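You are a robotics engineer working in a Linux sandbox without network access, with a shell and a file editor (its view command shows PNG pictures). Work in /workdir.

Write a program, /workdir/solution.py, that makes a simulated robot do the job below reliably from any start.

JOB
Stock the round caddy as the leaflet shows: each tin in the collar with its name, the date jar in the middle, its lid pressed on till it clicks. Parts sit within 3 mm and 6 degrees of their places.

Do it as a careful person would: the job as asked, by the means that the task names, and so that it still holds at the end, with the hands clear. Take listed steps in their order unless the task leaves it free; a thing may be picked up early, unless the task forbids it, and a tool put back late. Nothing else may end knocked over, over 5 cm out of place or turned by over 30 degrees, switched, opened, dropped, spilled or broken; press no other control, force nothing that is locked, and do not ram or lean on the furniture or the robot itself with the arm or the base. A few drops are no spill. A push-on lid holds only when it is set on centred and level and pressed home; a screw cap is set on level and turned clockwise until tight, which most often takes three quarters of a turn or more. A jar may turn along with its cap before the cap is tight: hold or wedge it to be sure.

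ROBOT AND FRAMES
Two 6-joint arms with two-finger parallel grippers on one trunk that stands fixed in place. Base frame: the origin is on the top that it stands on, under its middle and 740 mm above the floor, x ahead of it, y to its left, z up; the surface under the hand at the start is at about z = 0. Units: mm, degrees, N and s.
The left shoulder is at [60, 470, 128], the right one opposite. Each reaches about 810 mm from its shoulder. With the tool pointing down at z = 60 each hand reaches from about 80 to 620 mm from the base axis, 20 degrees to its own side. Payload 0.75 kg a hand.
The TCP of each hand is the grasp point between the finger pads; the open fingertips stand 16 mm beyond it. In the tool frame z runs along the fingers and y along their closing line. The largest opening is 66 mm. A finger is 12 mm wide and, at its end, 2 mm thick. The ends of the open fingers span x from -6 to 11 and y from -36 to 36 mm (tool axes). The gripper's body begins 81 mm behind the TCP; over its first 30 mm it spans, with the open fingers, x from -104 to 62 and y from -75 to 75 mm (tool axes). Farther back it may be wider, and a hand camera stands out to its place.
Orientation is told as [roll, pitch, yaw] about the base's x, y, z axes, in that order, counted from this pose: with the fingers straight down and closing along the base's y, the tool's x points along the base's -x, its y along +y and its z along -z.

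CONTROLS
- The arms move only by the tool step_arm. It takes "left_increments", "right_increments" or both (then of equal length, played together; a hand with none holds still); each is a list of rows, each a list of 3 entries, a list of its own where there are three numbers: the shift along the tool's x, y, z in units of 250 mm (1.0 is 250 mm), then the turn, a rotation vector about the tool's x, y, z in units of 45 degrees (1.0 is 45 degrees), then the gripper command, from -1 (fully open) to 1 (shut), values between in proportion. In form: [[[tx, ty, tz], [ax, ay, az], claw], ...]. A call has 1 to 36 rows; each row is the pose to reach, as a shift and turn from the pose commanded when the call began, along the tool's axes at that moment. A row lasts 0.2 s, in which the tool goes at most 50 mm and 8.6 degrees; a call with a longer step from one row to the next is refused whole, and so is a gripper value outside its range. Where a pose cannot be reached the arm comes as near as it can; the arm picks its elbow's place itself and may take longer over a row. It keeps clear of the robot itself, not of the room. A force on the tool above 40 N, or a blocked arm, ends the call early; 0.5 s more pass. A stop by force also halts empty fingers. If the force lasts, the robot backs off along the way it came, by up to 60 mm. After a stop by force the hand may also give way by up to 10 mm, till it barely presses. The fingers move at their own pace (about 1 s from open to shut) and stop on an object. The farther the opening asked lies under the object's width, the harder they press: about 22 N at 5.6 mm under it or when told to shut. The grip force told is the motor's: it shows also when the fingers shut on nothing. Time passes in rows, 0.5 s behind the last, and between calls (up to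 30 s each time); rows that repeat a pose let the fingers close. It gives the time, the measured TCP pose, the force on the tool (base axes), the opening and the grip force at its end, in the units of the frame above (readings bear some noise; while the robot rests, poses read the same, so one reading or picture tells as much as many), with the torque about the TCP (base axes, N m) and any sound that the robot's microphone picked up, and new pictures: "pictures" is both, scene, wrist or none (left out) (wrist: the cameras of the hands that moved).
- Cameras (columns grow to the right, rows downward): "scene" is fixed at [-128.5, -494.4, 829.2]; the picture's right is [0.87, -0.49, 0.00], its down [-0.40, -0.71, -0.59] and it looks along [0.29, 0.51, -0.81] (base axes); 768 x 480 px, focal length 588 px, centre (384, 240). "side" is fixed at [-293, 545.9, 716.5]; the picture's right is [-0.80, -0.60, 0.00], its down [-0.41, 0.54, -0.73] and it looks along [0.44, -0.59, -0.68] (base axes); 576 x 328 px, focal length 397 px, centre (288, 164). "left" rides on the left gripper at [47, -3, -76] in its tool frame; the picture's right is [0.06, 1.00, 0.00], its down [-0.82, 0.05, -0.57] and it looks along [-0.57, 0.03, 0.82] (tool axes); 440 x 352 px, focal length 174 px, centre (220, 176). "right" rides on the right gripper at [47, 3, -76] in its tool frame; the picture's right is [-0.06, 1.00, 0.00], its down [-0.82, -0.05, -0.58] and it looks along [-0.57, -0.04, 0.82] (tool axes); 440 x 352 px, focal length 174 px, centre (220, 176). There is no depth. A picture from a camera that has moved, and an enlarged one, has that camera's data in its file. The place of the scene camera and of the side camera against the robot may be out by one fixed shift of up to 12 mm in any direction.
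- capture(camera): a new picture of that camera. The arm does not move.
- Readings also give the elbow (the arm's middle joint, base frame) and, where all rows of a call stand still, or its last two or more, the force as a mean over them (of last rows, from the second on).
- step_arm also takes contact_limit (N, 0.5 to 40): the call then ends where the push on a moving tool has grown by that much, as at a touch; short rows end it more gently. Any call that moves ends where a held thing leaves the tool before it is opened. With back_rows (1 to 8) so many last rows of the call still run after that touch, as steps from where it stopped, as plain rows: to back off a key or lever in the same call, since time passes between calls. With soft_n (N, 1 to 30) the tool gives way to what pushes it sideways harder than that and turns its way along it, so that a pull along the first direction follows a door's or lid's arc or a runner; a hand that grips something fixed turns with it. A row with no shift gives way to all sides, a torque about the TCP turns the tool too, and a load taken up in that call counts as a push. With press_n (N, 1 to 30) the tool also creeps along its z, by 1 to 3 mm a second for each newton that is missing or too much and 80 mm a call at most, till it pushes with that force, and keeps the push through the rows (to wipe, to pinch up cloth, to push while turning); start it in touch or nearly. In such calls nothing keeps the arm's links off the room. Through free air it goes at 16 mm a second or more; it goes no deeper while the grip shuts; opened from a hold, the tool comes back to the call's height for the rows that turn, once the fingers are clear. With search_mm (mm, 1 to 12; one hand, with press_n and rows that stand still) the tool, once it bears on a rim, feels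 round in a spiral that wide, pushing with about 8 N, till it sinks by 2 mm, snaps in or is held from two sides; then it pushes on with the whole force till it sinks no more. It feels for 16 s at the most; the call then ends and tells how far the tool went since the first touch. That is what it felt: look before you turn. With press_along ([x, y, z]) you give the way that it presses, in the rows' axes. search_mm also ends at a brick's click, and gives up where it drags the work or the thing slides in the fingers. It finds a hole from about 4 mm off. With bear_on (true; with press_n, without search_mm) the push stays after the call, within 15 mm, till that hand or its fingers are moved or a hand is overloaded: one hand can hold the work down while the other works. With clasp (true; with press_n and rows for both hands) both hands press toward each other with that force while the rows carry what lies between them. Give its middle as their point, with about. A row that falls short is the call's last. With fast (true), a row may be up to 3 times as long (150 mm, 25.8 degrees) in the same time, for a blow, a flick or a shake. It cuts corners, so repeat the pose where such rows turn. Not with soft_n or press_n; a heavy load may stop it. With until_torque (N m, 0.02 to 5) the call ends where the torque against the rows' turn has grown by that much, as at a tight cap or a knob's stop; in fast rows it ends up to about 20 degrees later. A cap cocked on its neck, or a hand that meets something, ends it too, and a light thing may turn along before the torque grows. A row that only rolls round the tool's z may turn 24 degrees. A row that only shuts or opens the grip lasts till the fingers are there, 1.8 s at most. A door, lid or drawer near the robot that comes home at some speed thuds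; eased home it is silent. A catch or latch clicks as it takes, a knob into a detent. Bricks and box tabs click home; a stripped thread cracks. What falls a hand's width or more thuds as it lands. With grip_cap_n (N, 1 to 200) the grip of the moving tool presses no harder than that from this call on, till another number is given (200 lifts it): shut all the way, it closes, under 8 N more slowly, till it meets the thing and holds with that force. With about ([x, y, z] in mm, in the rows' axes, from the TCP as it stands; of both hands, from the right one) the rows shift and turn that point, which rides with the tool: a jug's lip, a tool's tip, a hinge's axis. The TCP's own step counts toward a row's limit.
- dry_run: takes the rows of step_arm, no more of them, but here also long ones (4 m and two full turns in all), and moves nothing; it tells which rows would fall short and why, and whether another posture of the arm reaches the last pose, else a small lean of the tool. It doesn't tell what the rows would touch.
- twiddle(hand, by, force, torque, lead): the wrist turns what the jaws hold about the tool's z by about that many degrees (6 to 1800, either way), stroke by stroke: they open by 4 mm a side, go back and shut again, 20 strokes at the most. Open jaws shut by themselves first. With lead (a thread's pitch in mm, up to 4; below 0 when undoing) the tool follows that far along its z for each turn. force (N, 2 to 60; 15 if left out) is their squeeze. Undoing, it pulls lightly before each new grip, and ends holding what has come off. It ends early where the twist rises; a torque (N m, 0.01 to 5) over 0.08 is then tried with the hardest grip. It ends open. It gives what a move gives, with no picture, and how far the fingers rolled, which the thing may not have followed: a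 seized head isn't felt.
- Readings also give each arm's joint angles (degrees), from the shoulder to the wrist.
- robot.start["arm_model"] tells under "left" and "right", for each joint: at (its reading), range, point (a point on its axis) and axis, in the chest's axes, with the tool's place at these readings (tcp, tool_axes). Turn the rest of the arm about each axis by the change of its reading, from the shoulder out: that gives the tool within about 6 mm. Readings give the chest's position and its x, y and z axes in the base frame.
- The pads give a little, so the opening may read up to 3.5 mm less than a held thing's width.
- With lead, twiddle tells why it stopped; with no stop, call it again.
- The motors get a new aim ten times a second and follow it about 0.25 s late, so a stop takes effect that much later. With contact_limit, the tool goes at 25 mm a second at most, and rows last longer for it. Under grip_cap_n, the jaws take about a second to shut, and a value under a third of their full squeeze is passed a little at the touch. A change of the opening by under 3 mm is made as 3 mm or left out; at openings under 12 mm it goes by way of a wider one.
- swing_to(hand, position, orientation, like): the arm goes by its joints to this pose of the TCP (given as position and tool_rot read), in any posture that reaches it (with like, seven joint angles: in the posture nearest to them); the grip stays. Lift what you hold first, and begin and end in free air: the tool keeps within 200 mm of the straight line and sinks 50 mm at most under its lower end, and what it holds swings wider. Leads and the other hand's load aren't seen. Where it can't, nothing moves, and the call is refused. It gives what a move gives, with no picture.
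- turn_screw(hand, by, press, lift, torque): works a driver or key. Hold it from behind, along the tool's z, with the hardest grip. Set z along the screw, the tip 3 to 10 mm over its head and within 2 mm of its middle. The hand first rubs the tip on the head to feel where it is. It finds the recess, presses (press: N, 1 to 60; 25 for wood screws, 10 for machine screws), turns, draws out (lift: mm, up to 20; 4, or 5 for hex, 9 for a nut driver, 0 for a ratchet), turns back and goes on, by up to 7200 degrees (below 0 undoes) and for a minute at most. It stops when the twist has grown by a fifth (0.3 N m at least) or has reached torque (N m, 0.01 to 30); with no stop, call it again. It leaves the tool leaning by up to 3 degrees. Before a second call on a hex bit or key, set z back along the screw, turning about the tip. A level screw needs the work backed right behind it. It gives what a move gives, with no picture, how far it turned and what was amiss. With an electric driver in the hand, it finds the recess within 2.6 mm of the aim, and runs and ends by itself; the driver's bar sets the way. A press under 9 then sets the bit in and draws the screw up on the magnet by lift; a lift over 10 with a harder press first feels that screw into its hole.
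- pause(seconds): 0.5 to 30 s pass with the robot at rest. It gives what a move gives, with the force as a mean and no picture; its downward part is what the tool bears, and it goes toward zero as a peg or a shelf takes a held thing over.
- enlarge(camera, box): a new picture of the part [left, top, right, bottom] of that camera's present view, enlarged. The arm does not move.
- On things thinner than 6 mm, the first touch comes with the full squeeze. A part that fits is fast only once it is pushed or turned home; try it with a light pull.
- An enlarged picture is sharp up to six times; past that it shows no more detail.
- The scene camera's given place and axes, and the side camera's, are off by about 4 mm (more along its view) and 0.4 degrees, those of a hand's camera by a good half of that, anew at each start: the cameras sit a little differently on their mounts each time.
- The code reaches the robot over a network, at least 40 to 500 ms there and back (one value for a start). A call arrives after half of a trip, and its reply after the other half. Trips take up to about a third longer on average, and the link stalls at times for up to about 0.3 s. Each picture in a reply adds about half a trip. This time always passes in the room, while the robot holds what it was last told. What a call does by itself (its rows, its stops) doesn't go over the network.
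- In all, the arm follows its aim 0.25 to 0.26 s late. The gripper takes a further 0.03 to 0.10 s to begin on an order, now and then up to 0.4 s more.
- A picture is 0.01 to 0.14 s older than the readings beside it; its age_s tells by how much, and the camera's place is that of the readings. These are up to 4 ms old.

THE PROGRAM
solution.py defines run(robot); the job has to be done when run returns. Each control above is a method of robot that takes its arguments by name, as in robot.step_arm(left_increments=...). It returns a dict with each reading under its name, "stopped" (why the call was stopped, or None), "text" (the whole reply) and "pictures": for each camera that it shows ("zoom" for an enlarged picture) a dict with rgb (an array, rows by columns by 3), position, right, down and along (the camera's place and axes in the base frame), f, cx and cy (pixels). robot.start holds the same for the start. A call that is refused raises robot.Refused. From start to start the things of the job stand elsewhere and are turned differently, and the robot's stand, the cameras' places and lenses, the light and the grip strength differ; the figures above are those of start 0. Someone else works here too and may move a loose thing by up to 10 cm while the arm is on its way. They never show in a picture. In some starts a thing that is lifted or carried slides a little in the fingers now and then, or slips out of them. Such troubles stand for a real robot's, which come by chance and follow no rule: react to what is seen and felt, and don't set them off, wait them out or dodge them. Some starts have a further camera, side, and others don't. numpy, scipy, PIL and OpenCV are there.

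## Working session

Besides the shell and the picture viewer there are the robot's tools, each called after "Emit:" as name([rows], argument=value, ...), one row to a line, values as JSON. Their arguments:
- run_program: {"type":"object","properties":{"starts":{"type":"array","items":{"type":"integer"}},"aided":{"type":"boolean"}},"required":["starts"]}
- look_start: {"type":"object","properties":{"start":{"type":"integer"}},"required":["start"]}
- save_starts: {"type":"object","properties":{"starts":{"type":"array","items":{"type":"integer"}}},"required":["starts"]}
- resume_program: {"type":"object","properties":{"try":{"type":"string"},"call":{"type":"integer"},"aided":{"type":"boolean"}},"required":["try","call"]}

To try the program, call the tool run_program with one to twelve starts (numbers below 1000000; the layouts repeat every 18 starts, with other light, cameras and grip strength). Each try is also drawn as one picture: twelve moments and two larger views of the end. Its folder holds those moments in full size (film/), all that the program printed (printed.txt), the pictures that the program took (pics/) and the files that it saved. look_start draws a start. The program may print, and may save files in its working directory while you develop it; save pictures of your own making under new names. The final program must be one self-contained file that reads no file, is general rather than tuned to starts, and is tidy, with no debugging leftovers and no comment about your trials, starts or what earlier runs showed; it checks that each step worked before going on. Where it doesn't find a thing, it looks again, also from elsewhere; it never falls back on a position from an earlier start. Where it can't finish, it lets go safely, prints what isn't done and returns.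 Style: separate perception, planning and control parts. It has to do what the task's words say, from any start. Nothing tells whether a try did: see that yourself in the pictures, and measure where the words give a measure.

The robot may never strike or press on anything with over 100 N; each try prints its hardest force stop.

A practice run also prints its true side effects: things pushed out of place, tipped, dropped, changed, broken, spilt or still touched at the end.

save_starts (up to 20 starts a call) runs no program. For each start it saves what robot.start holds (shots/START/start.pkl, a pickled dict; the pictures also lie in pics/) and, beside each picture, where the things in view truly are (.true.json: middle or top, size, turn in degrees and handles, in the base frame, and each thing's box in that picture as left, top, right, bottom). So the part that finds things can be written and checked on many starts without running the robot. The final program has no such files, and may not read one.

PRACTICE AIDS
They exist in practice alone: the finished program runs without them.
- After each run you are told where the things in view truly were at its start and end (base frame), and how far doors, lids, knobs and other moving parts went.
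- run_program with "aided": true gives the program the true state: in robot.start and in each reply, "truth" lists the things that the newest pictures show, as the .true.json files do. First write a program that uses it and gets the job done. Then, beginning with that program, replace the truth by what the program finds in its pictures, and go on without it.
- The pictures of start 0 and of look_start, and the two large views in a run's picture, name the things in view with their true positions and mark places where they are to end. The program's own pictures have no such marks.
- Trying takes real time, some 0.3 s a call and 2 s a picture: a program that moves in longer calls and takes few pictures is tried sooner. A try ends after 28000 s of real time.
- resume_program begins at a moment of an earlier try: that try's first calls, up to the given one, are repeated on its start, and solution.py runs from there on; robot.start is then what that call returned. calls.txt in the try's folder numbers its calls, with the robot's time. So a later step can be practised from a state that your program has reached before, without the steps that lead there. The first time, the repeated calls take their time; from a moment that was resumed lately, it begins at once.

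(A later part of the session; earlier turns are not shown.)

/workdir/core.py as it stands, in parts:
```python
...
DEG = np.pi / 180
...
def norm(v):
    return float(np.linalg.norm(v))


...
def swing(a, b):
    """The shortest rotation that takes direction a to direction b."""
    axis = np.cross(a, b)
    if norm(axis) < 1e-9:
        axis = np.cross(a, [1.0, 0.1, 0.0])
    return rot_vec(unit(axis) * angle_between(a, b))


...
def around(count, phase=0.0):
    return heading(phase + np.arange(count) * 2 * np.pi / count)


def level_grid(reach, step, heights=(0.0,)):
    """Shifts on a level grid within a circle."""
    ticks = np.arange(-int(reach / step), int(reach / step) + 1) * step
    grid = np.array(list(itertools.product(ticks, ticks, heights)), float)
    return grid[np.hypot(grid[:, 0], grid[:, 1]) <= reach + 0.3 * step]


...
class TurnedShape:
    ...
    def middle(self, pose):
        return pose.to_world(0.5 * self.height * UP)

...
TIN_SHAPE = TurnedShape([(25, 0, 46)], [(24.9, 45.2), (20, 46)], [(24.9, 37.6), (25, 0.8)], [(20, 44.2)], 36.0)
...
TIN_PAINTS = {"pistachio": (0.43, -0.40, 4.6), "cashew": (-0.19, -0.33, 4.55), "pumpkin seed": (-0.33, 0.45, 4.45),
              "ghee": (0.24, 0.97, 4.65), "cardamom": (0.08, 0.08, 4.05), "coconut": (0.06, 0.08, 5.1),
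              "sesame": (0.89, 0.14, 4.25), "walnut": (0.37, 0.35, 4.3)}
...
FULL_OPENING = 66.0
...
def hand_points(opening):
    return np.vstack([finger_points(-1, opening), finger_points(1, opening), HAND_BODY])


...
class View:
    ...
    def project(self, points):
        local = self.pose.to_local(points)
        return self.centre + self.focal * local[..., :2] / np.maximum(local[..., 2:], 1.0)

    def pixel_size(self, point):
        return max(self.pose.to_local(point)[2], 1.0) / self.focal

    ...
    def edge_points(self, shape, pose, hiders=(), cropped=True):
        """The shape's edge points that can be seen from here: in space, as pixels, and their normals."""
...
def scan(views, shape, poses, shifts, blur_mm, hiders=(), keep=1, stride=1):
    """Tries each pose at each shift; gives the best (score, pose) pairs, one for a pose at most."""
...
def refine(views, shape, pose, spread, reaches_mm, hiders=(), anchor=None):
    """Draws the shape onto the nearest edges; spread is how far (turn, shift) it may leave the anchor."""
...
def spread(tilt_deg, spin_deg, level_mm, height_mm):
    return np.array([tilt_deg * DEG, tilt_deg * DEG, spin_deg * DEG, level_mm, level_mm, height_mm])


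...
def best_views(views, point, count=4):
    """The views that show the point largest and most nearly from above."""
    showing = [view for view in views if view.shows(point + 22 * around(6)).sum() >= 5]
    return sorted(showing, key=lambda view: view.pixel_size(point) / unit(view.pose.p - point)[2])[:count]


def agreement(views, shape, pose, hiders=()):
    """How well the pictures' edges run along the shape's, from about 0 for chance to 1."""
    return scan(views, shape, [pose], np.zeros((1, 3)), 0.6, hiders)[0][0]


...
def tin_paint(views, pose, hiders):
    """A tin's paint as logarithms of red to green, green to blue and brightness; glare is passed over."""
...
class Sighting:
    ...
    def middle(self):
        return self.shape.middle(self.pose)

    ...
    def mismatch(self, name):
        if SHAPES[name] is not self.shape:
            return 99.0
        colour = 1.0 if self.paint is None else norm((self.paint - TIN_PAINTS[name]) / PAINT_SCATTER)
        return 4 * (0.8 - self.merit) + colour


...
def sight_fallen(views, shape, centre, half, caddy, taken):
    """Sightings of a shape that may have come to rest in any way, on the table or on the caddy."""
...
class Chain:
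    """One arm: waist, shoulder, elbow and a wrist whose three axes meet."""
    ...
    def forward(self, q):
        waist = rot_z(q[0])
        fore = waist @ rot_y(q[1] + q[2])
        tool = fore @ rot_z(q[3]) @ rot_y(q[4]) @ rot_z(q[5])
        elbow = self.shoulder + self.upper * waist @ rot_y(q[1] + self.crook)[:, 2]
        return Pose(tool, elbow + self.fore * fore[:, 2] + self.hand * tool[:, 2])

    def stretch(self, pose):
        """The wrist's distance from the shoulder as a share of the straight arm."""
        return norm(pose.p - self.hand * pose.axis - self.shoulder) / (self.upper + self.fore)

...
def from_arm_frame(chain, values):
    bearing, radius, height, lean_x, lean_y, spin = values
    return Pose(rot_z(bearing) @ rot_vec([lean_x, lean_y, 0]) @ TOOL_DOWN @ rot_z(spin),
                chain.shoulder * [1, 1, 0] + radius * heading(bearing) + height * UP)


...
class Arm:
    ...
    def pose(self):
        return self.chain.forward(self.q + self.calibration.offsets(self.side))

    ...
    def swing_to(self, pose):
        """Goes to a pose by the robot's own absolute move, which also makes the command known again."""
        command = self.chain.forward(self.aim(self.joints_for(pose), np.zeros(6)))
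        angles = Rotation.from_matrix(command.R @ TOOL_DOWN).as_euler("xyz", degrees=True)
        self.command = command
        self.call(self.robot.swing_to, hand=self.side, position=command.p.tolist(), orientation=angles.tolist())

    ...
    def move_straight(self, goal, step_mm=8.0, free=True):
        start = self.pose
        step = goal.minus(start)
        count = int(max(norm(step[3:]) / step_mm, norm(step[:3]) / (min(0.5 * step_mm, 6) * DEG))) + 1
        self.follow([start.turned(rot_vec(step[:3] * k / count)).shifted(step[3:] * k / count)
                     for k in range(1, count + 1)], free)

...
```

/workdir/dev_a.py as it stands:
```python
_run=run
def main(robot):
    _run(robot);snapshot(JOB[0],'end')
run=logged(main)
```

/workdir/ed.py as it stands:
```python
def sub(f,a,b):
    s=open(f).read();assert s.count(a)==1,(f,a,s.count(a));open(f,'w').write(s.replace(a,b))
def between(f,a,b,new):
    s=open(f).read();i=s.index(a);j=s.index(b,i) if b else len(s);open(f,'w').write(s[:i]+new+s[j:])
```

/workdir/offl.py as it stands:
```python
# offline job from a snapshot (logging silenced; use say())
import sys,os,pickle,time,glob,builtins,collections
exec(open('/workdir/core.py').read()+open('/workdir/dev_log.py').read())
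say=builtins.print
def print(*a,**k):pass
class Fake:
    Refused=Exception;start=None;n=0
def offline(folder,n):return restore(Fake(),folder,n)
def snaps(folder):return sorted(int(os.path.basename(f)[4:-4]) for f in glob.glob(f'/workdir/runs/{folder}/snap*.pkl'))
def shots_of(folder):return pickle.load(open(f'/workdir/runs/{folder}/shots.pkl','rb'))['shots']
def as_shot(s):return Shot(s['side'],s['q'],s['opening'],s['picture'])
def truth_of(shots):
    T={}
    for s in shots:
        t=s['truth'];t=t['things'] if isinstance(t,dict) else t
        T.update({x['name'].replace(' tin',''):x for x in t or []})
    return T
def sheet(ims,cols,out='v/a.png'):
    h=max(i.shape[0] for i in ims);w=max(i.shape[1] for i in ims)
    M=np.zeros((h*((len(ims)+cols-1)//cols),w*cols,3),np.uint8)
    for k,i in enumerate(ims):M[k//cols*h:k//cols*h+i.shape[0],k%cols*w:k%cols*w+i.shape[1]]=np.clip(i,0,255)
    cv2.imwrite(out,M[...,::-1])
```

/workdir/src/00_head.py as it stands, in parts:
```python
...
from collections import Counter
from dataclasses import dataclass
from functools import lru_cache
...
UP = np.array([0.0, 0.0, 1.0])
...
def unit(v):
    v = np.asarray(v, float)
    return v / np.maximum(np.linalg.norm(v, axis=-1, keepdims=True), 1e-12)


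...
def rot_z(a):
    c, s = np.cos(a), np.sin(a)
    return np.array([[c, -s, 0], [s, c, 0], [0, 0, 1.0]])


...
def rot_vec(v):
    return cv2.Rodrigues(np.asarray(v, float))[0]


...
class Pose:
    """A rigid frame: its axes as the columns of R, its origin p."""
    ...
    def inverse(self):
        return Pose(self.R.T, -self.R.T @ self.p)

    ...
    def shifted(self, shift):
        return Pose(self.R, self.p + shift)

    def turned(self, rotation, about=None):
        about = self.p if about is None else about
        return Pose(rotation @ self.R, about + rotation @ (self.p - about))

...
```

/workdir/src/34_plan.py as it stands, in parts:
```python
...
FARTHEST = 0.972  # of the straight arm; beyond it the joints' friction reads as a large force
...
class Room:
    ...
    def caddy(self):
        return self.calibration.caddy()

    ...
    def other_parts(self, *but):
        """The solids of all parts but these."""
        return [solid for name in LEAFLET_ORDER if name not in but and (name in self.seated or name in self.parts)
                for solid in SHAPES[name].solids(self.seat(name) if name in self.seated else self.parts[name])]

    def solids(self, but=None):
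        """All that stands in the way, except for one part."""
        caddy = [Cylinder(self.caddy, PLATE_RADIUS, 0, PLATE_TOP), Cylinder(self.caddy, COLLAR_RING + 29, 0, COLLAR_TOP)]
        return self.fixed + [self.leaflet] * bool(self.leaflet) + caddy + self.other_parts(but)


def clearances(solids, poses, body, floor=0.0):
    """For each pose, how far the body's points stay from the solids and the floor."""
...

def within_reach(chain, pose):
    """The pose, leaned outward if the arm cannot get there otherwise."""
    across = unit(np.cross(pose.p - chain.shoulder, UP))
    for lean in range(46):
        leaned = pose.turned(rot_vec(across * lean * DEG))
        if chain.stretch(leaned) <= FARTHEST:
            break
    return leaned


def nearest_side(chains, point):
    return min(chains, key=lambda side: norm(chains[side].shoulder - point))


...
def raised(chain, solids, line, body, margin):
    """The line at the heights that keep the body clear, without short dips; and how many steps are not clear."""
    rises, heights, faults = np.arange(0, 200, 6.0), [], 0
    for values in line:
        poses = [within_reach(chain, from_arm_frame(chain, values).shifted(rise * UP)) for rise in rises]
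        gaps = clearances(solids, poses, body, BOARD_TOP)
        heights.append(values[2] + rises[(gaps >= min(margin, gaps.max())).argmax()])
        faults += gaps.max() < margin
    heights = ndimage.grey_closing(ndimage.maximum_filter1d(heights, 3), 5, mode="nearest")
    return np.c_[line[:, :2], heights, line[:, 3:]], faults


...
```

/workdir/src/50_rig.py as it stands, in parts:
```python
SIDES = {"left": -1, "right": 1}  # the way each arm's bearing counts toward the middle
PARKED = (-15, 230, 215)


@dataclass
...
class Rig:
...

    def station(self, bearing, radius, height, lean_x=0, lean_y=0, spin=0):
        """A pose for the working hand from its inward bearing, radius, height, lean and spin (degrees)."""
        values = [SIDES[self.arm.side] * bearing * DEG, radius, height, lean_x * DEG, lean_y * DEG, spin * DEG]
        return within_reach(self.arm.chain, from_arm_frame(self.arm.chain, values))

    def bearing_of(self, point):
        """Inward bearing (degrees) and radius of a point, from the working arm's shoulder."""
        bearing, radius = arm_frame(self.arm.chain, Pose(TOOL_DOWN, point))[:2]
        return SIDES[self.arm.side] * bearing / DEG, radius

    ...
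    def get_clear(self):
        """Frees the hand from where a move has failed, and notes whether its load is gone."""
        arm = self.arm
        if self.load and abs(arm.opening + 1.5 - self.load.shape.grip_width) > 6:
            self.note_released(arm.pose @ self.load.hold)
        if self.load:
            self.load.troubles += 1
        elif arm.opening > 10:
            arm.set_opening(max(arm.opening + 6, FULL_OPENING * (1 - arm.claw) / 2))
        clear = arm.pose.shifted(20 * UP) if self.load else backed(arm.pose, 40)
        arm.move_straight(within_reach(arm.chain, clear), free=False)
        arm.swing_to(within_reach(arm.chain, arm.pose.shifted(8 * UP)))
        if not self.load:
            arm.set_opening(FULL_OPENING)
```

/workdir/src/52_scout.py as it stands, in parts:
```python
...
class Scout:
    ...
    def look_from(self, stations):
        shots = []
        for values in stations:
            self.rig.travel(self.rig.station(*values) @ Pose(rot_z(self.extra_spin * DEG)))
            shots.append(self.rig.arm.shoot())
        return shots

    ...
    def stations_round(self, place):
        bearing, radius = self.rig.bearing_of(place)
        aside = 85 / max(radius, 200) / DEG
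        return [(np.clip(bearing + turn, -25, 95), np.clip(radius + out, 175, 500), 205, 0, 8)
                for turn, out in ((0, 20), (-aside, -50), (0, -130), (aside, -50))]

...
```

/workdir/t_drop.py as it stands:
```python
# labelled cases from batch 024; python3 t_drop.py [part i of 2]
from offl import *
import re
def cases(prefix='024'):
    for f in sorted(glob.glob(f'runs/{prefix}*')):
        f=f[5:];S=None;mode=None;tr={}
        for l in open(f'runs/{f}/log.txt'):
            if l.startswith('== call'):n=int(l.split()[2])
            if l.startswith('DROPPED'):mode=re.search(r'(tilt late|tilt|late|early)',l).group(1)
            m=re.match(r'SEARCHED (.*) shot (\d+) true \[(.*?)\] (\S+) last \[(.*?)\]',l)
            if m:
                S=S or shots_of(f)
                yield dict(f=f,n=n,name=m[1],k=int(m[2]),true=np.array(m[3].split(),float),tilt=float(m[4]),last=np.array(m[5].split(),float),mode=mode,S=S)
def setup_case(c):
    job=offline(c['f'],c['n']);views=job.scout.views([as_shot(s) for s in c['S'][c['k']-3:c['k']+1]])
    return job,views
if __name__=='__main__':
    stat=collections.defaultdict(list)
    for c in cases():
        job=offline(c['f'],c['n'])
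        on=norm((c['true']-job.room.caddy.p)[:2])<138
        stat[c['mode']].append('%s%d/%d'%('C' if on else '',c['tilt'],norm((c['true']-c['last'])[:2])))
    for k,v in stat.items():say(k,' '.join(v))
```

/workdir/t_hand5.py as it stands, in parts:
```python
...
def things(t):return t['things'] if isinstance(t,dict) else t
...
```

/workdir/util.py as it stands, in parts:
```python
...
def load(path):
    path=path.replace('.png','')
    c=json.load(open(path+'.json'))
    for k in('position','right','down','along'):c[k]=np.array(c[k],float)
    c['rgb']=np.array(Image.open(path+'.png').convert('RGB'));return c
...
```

```bash
cd /workdir && for f in runs/024*; do grep -nE -B6 "^TT .*reach" $f/log.txt | grep -vE "== call|caddy" | cut -c1-260 | head -7 | sed "s/^/${f:14} /"; done | head -44
```

```text
18 268-      shot 86 right t=762 [136.7  -9.8 208.8] open 65.5 true ([143.0, 38.0, 53.0], -67.0, 52)
18 269-      MISS [-1.2 -2.4  8.9]
18 270-      shot 87 right t=767 [199.5 -93.9 196.5] open 65.5 true ([143.0, 38.0, 53.0], -67.0, 52)
18 271-      shot 88 right t=771 [ 111.7 -155.8  205.6] open 65.5 true ([143.0, 38.0, 53.0], -67.0, 52)
18 272-      TEXT 294 ['right hand out of reach, approached as far as the arm can: row 13 (row 13: joint 5 at its end (1 is at the shoulder); short by 3.0 mm and 0.0 degrees)']
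18 273-      MISS [ -29.1   35.7 -149.1]
18 274:TT the right arm did not finish its move (out of reach)
21 306-          straight [109.1 -31.2 189.8] err [0.5 1.2 0.9] [-0.   0.1 -0. ] F [1.7, 9.1, -5.4]
21 307-      shot 100 right t=815 [159.1 -11.3 199.7] open 66.1 true ([156.0, -83.0, 23.0], -126.0, 0)
21 308-      shot 101 right t=819 [ 216.8 -104.2  199.9] open 66.1 true ([156.0, -83.0, 23.0], -126.0, 0)
21 309-      shot 102 right t=823 [ 127.4 -161.4  202.7] open 66.1 true ([156.0, -83.0, 23.0], -126.0, 0)
21 310-      TEXT 328 ['right hand out of reach, approached as far as the arm can: row 14 (row 14: joint 5 at its end (1 is at the shoulder); short by 17.0 mm and 0.0 degrees)']
21 311-      MISS [ -16.7   20.6 -128.3]
21 312:TT the right arm did not finish its move (out of reach)
29 315-      shot 75 left t=686 [196.2 136.  200.2] open 66.1 true ([132.0, 189.0, 23.0], 46.0, 0)
29 316-      TEXT 245 ['stops so far: 3, the hardest at 40 N']
29 317-      TEXT 246 ['stops so far: 3, the hardest at 40 N']
29 318-      shot 76 left t=691 [110.8 191.8 206.7] open 66.1 true ([132.0, 189.0, 23.0], 46.0, 0)
29 319-      TEXT 247 ['left hand out of reach, approached as far as the arm can: row 15 (row 15: joint 5 at its end (1 is at the shoulder); short by 22.0 mm and 2.0 degrees)', 'stops so far: 3, the hardest at 40 N']
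29 320-      MISS [ -14.9  -18.2 -145. ]
29 321:TT the left arm did not finish its move (out of reach)
31 245-          straight [216.1 375.3  98.8] err [-0.2  0.2 -0.1] [-0.2  0.   0. ] F [2.4, 1.2, -2.8]
31 246-DROPPED coconut tilt [215.6 374.9  99.2]
31 247-          straight [193.  386.7 148.2] err [-0.9 -0.2 -1. ] [-0.3  0.2 -0. ] F [1.4, 1.1, -4.1]
31 248-T dev drop
31 250-      TEXT 260 ['left hand out of reach, approached as far as the arm can: row 6 (row 6: joint 5 at its end (1 is at the shoulder); short by 9.0 mm and 0.0 degrees)']
31 251:TT the left arm did not finish its move (out of reach)
31 --
34 303-      shot 92 right t=790 [168.  -13.7 212.4] open 66.0 true ([55.0, 87.0, 23.0], -101.0, 180)
34 304-      MISS [-1.4 -1.3 12.7]
34 305-      shot 93 right t=795 [ 223.6 -104.7  192.5] open 66.0 true ([55.0, 87.0, 23.0], -101.0, 180)
34 306-      shot 94 right t=799 [ 131.5 -158.3  205.1] open 66.0 true ([55.0, 87.0, 23.0], -101.0, 180)
34 307-      TEXT 320 ['right hand out of reach, approached as far as the arm can: row 14 (row 14: joint 5 at its end (1 is at the shoulder); short by 11.0 mm and 1.0 degrees)']
34 308-      MISS [ -19.8   27.6 -141.5]
34 309:TT the right arm did not finish its move (out of reach)
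```

```bash
cd /workdir && grep -nE -B5 -A1 "passed its limit" runs/024_start29/log.txt | grep -vE "== call|caddy|TEXT" | cut -c1-200 | head -24; grep -E -B4 -A3 "^T .*held thing" runs/024*/log.txt | grep -E "route|true|^T|SEARCH" | cut -c1-260;  grep -E -A12 "^T .*held thing" runs/024*/log.txt | grep SEARCH
```

```text
162-      route 19 311,-225,64 374,-195,64 426,-149,69 451,-90,79 418,-30,84 387,31,86 387,31,81
163-DROPPED pumpkin seed late [388.1  29.9  79.8]
164-          straight [384.5  25.3 139.3] err [ 0.6 -0.4 -1. ] [ 0.1 -0.  -0. ] F [1.9, 2.9, 1.4]
165-T dev drop
168:TT the right arm did not finish its move (stopped in row 3 (right hand): the force on the tool passed its limit at 40 N (the readings are from after the stop); the commanded pose is now the measur
170-  plan ghee left 7.4 tilt 0 (array([130.,  70.,   0.]), array([0., 0., 1.])) from [227.8 220.1   9.7] 0
172-      MISS [-103.6 -554.9   62.7]
173:T the right arm did not finish its move (stopped in row 3 (right hand): the force on the tool passed its limit at 40 N (the readings are from after the stop); the commanded pose is now the measure
176-          straight [380.5  18.4 191.3] err [1.4 1.1 2.6] [ 0.3 -0.1 -0. ] F [5.5, 9.1, 1.9]
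178:TT the right arm did not finish its move (stopped (right hand): the force on the tool passed its limit at 40 N (the readings are from after the stop); the commanded pose is now the measured one)
runs/024_start19/log.txt-      shot 63 left t=486 [284.8 255.2  62.1] open 48.8 true ([289.0, 258.0, 50.0], -7.0, 0)
runs/024_start19/log.txt-      route 18 284,255,72 291,192,85 347,156,87 399,115,87 430,55,90 422,13,85
runs/024_start19/log.txt-      shot 64 left t=499 [303.8 178.8 205.9] open 65.6 true ([295.0, 198.0, 28.0], -12.0, 15)
runs/024_start21/log.txt-      route 17 307,232,66 367,205,67 425,172,72 448,113,84 421,53,87 408,35,84
runs/024_start21/log.txt-      shot 51 left t=357 [448.8 154.  202.5] open 66.1 true ([365.0, 201.0, 33.0], -75.0, 0)
runs/024_start19/log.txt-SEARCHED ghee shot 67 true [289.4 195.3  28. ] 15 last [290.9 192.6  51.6]
runs/024_start21/log.txt-SEARCHED pistachio shot 54 true [375.3 201.9  33. ] 0 last [432.  166.7  36.1]
```

```bash
cd /workdir && sed -n 160,182p runs/024_start29/log.txt | cut -c1-150; cat > t_x.py <<'EOF'
from offl import *
d=pickle.load(open('runs/024_start29/shots.pkl','rb'));ch=Chain(d['start'],'right')
T=d['trace'];i=[k for k,t in enumerate(T) if t['side']=='right' and norm(ch.forward(t['q']).p-[384,25,139])<25][0]
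for t in T[i-3:i+9]:
    p=ch.forward(t['q']);say(t['side'],t['n'],p.p,t['q']/DEG,(t['cmd']-t['q'])/DEG,t['F'],'%.3f %.3f'%(ch.stretch(p),ch.stretch(ch.forward(t['cmd']))))
EOF
python3 t_x.py; grep -n -B3 -A3 "swing" runs/024_start29/calls.txt | sed -n 15,60p | tr '\n' ';' | cut -c1-900
```

```text
      shot 57 right t=482 [ 311.9 -225.7   58.4] open 48.4 true ([305.0, -225.0, 48.0], -90.0, 0)
        in hand 0.65 [ 6.7 -0.2 33.1] [-9.9 -0. ]
      route 19 311,-225,64 374,-195,64 426,-149,69 451,-90,79 418,-30,84 387,31,86 387,31,81
DROPPED pumpkin seed late [388.1  29.9  79.8]
          straight [384.5  25.3 139.3] err [ 0.6 -0.4 -1. ] [ 0.1 -0.  -0. ] F [1.9, 2.9, 1.4]
T dev drop
== call 175 recover
      TEXT 176 ['stops so far: 1, the hardest at 40 N', 'stopped in row 3 (right hand): the force on the tool passed its limit at 40 N (the readings a
TT the right arm did not finish its move (stopped in row 3 (right hand): the force on the tool passed its limit at 40 N (the readings are from after t
== call 176 ghee
  plan ghee left 7.4 tilt 0 (array([130.,  70.,   0.]), array([0., 0., 1.])) from [227.8 220.1   9.7] 0
      TEXT 177 ['stops so far: 2, the hardest at 40 N', 'stopped in row 3 (right hand): the force on the tool passed its limit at 40 N (the readings a
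      MISS [-103.6 -554.9   62.7]
T the right arm did not finish its move (stopped in row 3 (right hand): the force on the tool passed its limit at 40 N (the readings are from after th
== call 177 recover
      TEXT 178 ['stops so far: 2, the hardest at 40 N']
          straight [380.5  18.4 191.3] err [1.4 1.1 2.6] [ 0.3 -0.1 -0. ] F [5.5, 9.1, 1.9]
      TEXT 179 ['stops so far: 3, the hardest at 40 N', 'stopped (right hand): the force on the tool passed its limit at 40 N (the readings are from a
TT the right arm did not finish its move (stopped (right hand): the force on the tool passed its limit at 40 N (the readings are from after the stop);
== call 179 cardamom
  plan cardamom right 1.3 tilt 0 final from [ 147.9 -328.1    0. ] 0
      TEXT 180 ['stops so far: 3, the hardest at 40 N']
      TEXT 181 ['stops so far: 3, the hardest at 40 N']
right 1 [ 307.  -228.5   59.1] [ 43.5   2.  122.2   2.   47.9   1.6] [-0.1 -1.1 -0.5  0.1 -0.1 -0.1] [ 3.4  2.9 -2.7] 0.566 0.570
right 17 [425.3 -54.4  82.3] [48.3 37.7 61.6  1.2 73.   6. ] [-0.1 -1.5 -0.4 -0.  -0.3  0. ] [-3.8 -4.7 -2.8] 0.905 0.906
right 10 [384.3  25.2  81.3] [56.5 48.4 42.3  0.9 81.2  7.2] [ 0.  -1.4 -1.2 -0.   0.4  0.2] [-12.2 -18.1  -6.8] 0.963 0.966
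right 11 [381.   20.  139.8] [56.5 47.6 32.5  0.9 91.7  7. ] [-0.1 -1.2 -1.  -0.   0.3  0. ] [1.9 2.9 1.4] 0.983 0.984
right 3 [381.1  19.9 139.8] [56.4 47.6 32.6  0.9 91.6  7. ] [-0.  -1.2 -1.1 -0.   0.3  0.1] [4.  7.9 2.4] 0.983 0.984
right 11 [377.8  14.5 194.7] [56.4 39.8 37.2  1.  88.7  6.9] [-0.  -1.9  0.8 -0.1 -0.7  0.1] [5.5 9.1 1.9] 0.974 0.973
right 3 [379.2  16.4 189.8] [56.4 39.3 39.2  1.  86.5  7. ] [ 0.  -0.   0.1 -0.  -0.1  0. ] [-4.9 -7.7 -3.6] 0.970 0.970
right 35 [ 142.6 -329.7  116.3] [ 57.5 -35.3 143.    1.7  71.8  38.1] [ 0.1  1.  -0.5  0.1  0.4 -0. ] [-0.8 -0.1 -0.3] 0.408 0.413
right 1 [ 142.9 -329.9  116.3] [ 57.4 -35.3 143.    1.7  71.8  38.1] [ 0.2  1.  -0.5  0.   0.4 -0. ] [-0.2 -0.9  0.1] 0.408 0.413
right 11 [ 142.1 -329.6   71.2] [ 57.9 -29.5 149.    1.7  61.3  38.2] [-0.3  0.7 -0.4  0.1  0.5 -0.3] [-2.6 -3.1 -0.6] 0.360 0.364
right 6 [ 142.5 -330.5   69.3] [ 57.6 -28.9 149.    1.7  61.2  38. ] [-0.1  0.4 -0.4  0.1  0.6 -0.1] [ 0.8 -1.6 -1.7] 0.360 0.363
right 1 [ 142.6 -330.4   69.4] [ 57.6 -28.9 149.    1.6  61.2  38.1] [-0.2  0.4 -0.4  0.2  0.6 -0.2] [ 0.1  0.  -0.4] 0.360 0.363
130-130 369.2 s step_arm;--;149-149 421.3 s step_arm;150-150 423.6 s step_arm;151-151 426.5 s step_arm;152:152 427.7 s swing_to;153-153 430.8 s step_arm;154-154 435.8 s step_arm;155-155 436.9 s step_arm;--;176-176 496.6 s step_arm;177-177 499.2 s step_arm;178-178 502.3 s step_arm;179:179 503.8 s swing_to;180-180 506.1 s step_arm;181-181 514.1 s step_arm;182-182 515.2 s step_arm;--;185-185 521.8 s step_arm;186-186 524.3 s step_arm;187-187 527.4 s step_arm;188:188 528.6 s swing_to;189-189 533.8 s step_arm;190-190 534.9 s step_arm;191-191 538.5 s step_arm;--;207-207 584.1 s step_arm;208-208 587.3 s step_arm;209-209 589.7 s step_arm;210:210 590.9 s swing_to;211-211 592.0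 s step_arm;212-212 600.7 s step_arm;213-213 605.0 s step_arm;--;236-236 666.1 s step_arm;237-237 668.4 s step_arm;238-238 671.6 s step_arm;239:239 672.7 s swing_to;240-240 675.4 s step_arm;241-241 679.7 s step_arm;242-242 68
```

```bash
cd /workdir && python3 - <<'EOF'
from ed import *
f='src/34_plan.py'
between(f,"def within_reach(","def nearest_side(",'''def within_reach(chain, pose, farthest=FARTHEST):
    """The pose, leaned outward if the arm is too short or the wrist cannot bend enough."""
    across = unit(np.cross(pose.p - chain.shoulder, UP))
    for lean in range(61):
        leaned = pose.turned(rot_vec(across * lean * DEG))
        if chain.stretch(leaned) <= farthest and chain.inverse(leaned)[4] < chain.high[4] - 6 * DEG:
            break
    return leaned


''')
sub(f,"min(margin, gaps.max()))","min(margin, gaps.max() - 3))")
f='src/50_rig.py'
between(f,"    def station(","    def bearing_of(",'''    def station(self, bearing, radius, height, lean_x=0, lean_y=0, spin=0, extra_spin=0):
        """A pose for the working hand from its inward bearing, radius, height, lean and spin (degrees).

        It is drawn in toward the shoulder as far as it takes to be clear of things.
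        """
        chain, turns = self.arm.chain, np.array([lean_x, lean_y, spin + extra_spin]) * DEG
        poses = [within_reach(chain, from_arm_frame(chain, [SIDES[self.arm.side] * bearing * DEG, out, height, *turns]))
                 for out in np.linspace(radius, NEAREST_RADIUS, 16)]
        gaps = clearances(self.room.solids(), poses, hand_points(FULL_OPENING))
        return poses[(gaps >= min(20, gaps.max() - 3)).argmax()]

''')
sub(f,"PARKED = (-15, 230, 215)\n","PARKED = (-15, 230, 215)\nNEAREST_RADIUS = 175\n")
sub(f,'''        arm.move_straight(within_reach(arm.chain, clear), free=False)
        arm.swing_to(within_reach(arm.chain, arm.pose.shifted(8 * UP)))
''','''        with suppress(Trouble):
            arm.move_straight(within_reach(arm.chain, clear), free=False)
        arm.swing_to(within_reach(arm.chain, arm.pose.shifted(8 * UP), 0.95))
''')
sub('src/00_head.py',"from dataclasses","from contextlib import suppress\nfrom dataclasses")
f='src/52_scout.py'
sub(f,"self.rig.station(*values) @ Pose(rot_z(self.extra_spin * DEG))","self.rig.station(*values, extra_spin=self.extra_spin)")
sub(f,"np.clip(radius + out, 175, 500)","np.clip(radius + out, NEAREST_RADIUS, 500)")
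EOF
./build.sh dev_log.py dev_a.py; cat > t_drop2.py <<'EOF'
from t_drop import *
import offl
out=[]
for i,c in enumerate(cases()):
    if i%2!=int(sys.argv[1]):continue
    job,views=setup_case(c);room=job.room;name=c['name'];room.parts.pop(name,None)
    t=time.time()
    r=sight_fallen(views,TIN_SHAPE,c['last'],(200,200),room.caddy,room.fixed+room.other_parts(name))
    r=sorted([x for x in r if x],key=lambda x:x.mismatch(name))
    good=lambda x:norm(x.middle-c['true'])<10 and abs(x.pose.lean/DEG-c['tilt'])<12
    d=lambda x:'%.2f mm%.1f e%.0f l%.0f'%(x.agreement,x.mismatch(name),norm(x.middle-c['true']),x.pose.lean/DEG) if x else '-'
    g=next((x for x in r if good(x)),None);b=next((x for x in r if not good(x)),None)
    say('%2d'%i,c['f'][9:],'%-9s'%name[:9],'C' if norm((c['true']-room.caddy.p)[:2])<138 else ' ','%3d'%c['tilt'],'v%d'%len(best_views(views,c['true'])),'OK ' if r and good(r[0]) else 'BAD' if r and r[0].mismatch(name)<4 else 'no ',d(g),'|',d(b),flush=True)
EOF
export OMP_NUM_THREADS=1 OPENBLAS_NUM_THREADS=1; (python3 t_drop2.py 0 > /tmp/a0 & python3 t_drop2.py 1 > /tmp/a1; wait); sort -n /tmp/a0 /tmp/a1
```

```text
 0 18 pistachio    90 v4 no  - | 0.55 mm5.8 e216 l0
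 1 18 cashew       90 v4 OK  0.64 mm2.2 e1 l91 | 0.56 mm4.0 e2 l110
 2 18 pumpkin s    90 v3 BAD 0.55 mm2.2 e2 l91 | 0.49 mm2.1 e3 l70
 3 18 ghee          0 v4 OK  0.78 mm1.4 e1 l0 | 0.65 mm1.6 e6 l20
 4 18 cardamom      0 v3 OK  0.75 mm1.6 e3 l1 | 0.64 mm1.6 e8 l23
 5 18 coconut      90 v0 no  - | 0.50 mm5.5 e2419 l160
 6 19 pistachio     0 v4 OK  0.83 mm0.3 e1 l1 | 0.76 mm0.6 e7 l19
 7 19 cashew        0 v3 OK  0.80 mm1.2 e1 l2 | 0.72 mm1.2 e8 l23
 8 19 pumpkin s    90 v0 no  - | 0.59 mm8.5 e240 l40
 9 19 ghee         15 v2 BAD 0.67 mm1.2 e4 l17 | 0.62 mm1.0 e4 l1
10 19 cardamom      0 v3 OK  0.76 mm1.7 e1 l1 | 0.67 mm2.5 e5 l19
11 19 coconut       0 v4 OK  0.76 mm0.3 e2 l0 | 0.69 mm0.6 e6 l15
12 19 sesame       90 v3 OK  0.56 mm2.2 e3 l86 | 0.54 mm2.7 e7 l112
13 19 walnut    C   0 v2 BAD 0.61 mm1.2 e1 l1 | 0.62 mm1.1 e8 l18
14 21 pistachio     0 v4 OK  0.85 mm0.7 e1 l1 | 0.72 mm1.2 e5 l16
15 21 cashew        0 v3 BAD 0.83 mm0.9 e2 l1 | 0.80 mm0.8 e6 l17
16 21 pumpkin s C   0 v3 OK  0.81 mm0.8 e2 l2 | 0.73 mm1.0 e6 l18
17 21 ghee      C  19 v3 BAD 0.64 mm2.0 e6 l21 | 0.62 mm1.6 e8 l2
18 21 cardamom    180 v2 OK  0.69 mm1.1 e4 l168 | 0.49 mm2.8 e3 l1
19 21 coconut       0 v4 OK  0.66 mm1.5 e2 l1 | 0.55 mm1.5 e8 l21
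20 21 sesame        0 v3 OK  0.84 mm0.8 e2 l2 | 0.74 mm1.2 e10 l22
21 24 pistachio C   0 v2 OK  0.75 mm0.6 e2 l1 | 0.69 mm0.8 e6 l21
22 24 cashew       90 v3 BAD - | 0.48 mm3.8 e6 l161
23 24 pumpkin s   104 v3 BAD - | 0.48 mm1.8 e11 l43
24 24 ghee      C  28 v3 BAD 0.68 mm1.6 e5 l23 | 0.60 mm1.4 e11 l23
25 24 cardamom     90 v3 BAD - | 0.68 mm2.6 e80 l24
26 24 coconut   C  36 v3 BAD 0.53 mm1.5 e2 l44 | 0.63 mm1.3 e3 l141
27 24 sesame       90 v3 OK  0.62 mm2.7 e3 l88 | 0.51 mm2.8 e10 l157
28 24 walnut       90 v0 BAD - | 0.53 mm1.5 e1445 l44
29 26 pistachio    90 v1 no  - | 0.57 mm5.9 e260 l138
30 26 cashew       15 v4 OK  0.84 mm0.6 e1 l15 | 0.67 mm2.0 e4 l177
31 26 pumpkin s     0 v3 OK  0.77 mm0.3 e2 l2 | 0.72 mm0.6 e6 l20
32 26 ghee        166 v1 no  - | 0.65 mm5.7 e122 l156
33 26 cardamom      0 v2 OK  0.73 mm1.8 e3 l3 | 0.67 mm2.1 e7 l18
34 26 coconut       0 v3 OK  0.65 mm1.0 e2 l0 | 0.55 mm1.4 e6 l17
35 26 sesame    C  73 v2 no  - | 0.52 mm7.5 e115 l66
36 26 walnut    C   0 v2 BAD 0.56 mm1.8 e10 l1 | 0.56 mm1.3 e158 l66
37 29 pistachio    90 v2 no  - | 0.56 mm6.1 e185 l137
38 29 cashew       90 v3 OK  0.67 mm2.0 e2 l90 | 0.49 mm2.0 e4 l66
39 29 cardamom      0 v4 BAD 0.73 mm0.8 e3 l4 | 0.66 mm0.6 e7 l21
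40 29 walnut    C  67 v2 BAD - | 0.59 mm1.4 e68 l156
41 31 pistachio C  69 v2 BAD 0.73 mm1.5 e1 l69 | 0.63 mm1.4 e1 l111
42 31 cashew        0 v4 OK  0.82 mm0.9 e3 l1 | 0.73 mm1.0 e6 l16
43 31 pumpkin s    90 v3 OK  0.60 mm2.1 e2 l87 | 0.65 mm6.8 e233 l22
44 31 ghee      C  61 v3 no  - | 0.50 mm4.9 e14 l178
45 31 cardamom      0 v2 OK  0.60 mm3.1 e2 l1 | 0.53 mm3.6 e1 l176
46 34 pistachio    90 v1 no  - | 0.56 mm6.1 e447 l25
47 34 cashew        0 v4 OK  0.81 mm1.3 e1 l2 | 0.76 mm1.4 e7 l22
48 34 pumpkin s    90 v4 BAD - | 0.49 mm3.3 e6 l71
49 34 ghee         74 v4 OK  0.55 mm2.1 e2 l68 | 0.60 mm2.7 e7 l114
50 34 cardamom    166 v3 BAD 0.63 mm2.7 e3 l162 | 0.52 mm1.8 e4 l2
51 34 coconut   C  69 v3 OK  0.62 mm1.4 e0 l67 | 0.53 mm1.6 e8 l113
52 34 sesame       90 v3 BAD - | 0.51 mm2.7 e17 l44
```

```bash
cd /workdir && cat > t_drop3.py <<'EOF'
from t_drop import *
want=[int(a) for a in sys.argv[1:]];ims=[]
for i,c in enumerate(cases()):
    if i not in want:continue
    job,views=setup_case(c);m=c['true'];vs=best_views(views,m)
    sh=TIN_SHAPE
    axes=[np.cos(t*DEG)*UP+np.sin(t*DEG)*w for t in [c['tilt']] for w in around(48)]
    poses=[Pose(swing(UP,a),m-23*a) for a in axes]
    starts=scan(vs,sh,poses,level_grid(6,1.5,(-3,0,3)),1.5,keep=6)
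    fits=[refine(vs,sh,p,spread(4,4,4,3),(2.5,2,1.5,1.2,1,.8)).pose for _,p in starts]
    a,p=max(((agreement(vs,sh,p),p) for p in fits),key=lambda x:x[0]);say(i,c['name'],'%.2f'%a,sh.middle(p)-m,round(p.lean/DEG),c['tilt'],tin_paint(vs,p,[])*10,np.array(TIN_PAINTS[c['name']])*10)
    row=[]
    for v in vs[:3]:
        ctr=v.project(m);s=45/v.pixel_size(m);M=np.array([[75/s,0,75-ctr[0]*75/s],[0,75/s,75-ctr[1]*75/s]])
        im=cv2.warpAffine(v.rgb,M,(150,150),flags=cv2.INTER_CUBIC)
        for q in v.edge_points(sh,p)[1]@M[:,:2].T+M[:,2]:cv2.circle(im,(int(round(q[0])),int(round(q[1]))),0,(0,255,255),-1)
        row.append(im)
    ims+=row+[np.zeros((150,150,3),np.uint8)]*(3-len(row))
sheet(ims,9)
EOF
python3 t_drop3.py 1 2 12 22 23 25 27 35 37 38 40 44 48 49 52
```

```text
1 cashew 0.65 [-0.3 -0.1 -1.1] 91 90.0 [-3.  -4.2 44.8] [-1.9 -3.3 45.5]
2 pumpkin seed 0.57 [-0.  -1.6 -0.4] 91 90.0 [-4.7  5.  45.5] [-3.3  4.5 44.5]
12 sesame 0.56 [ 0.4 -0.5 -2.2] 90 90.0 [ 8.5  0.5 44.7] [ 8.9  1.4 42.5]
22 cashew 0.58 [ 0.5  0.9 -0.1] 87 90.0 [-3.5 -4.7 43.2] [-1.9 -3.3 45.5]
23 pumpkin seed 0.56 [-1.1  2.  -3.5] 103 104.0 [-4.3  5.2 44.2] [-3.3  4.5 44.5]
25 cardamom 0.46 [ 0.6 -0.7  0. ] 94 90.0 [ 1.3  0.8 39. ] [ 0.8  0.8 40.5]
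27 sesame 0.65 [ 0.1 -1.6 -0.1] 90 90.0 [10.3  0.8 44.4] [ 8.9  1.4 42.5]
35 sesame 0.62 [0.  3.  0.1] 73 73.0 [10.3  1.  43.5] [ 8.9  1.4 42.5]
37 pistachio 0.59 [1.8 1.3 1.7] 89 90.0 [ 4.9 -4.8 46. ] [ 4.3 -4.  46. ]
38 cashew 0.67 [ 2.3  0.4 -0.1] 90 90.0 [-3.  -3.9 46.3] [-1.9 -3.3 45.5]
40 walnut 0.45 [0.2 0.5 0.2] 69 67.0 [ 4.4  3.7 43.6] [ 3.7  3.5 43. ]
44 ghee 0.51 [-0.6 -1.6  0.6] 60 61.0 [ 2.2 11.5 46.4] [ 2.4  9.7 46.5]
48 pumpkin seed 0.61 [ 0.9 -0.7 -0.2] 87 90.0 [-5.1  4.8 44.2] [-3.3  4.5 44.5]
49 ghee 0.65 [-0.8 -0.5 -1.1] 76 74.0 [ 1.9 10.8 47.6] [ 2.4  9.7 46.5]
52 sesame 0.56 [-0.8 -0.2 -1.8] 88 90.0 [ 8.8  0.5 43. ] [ 8.9  1.4 42.5]
```

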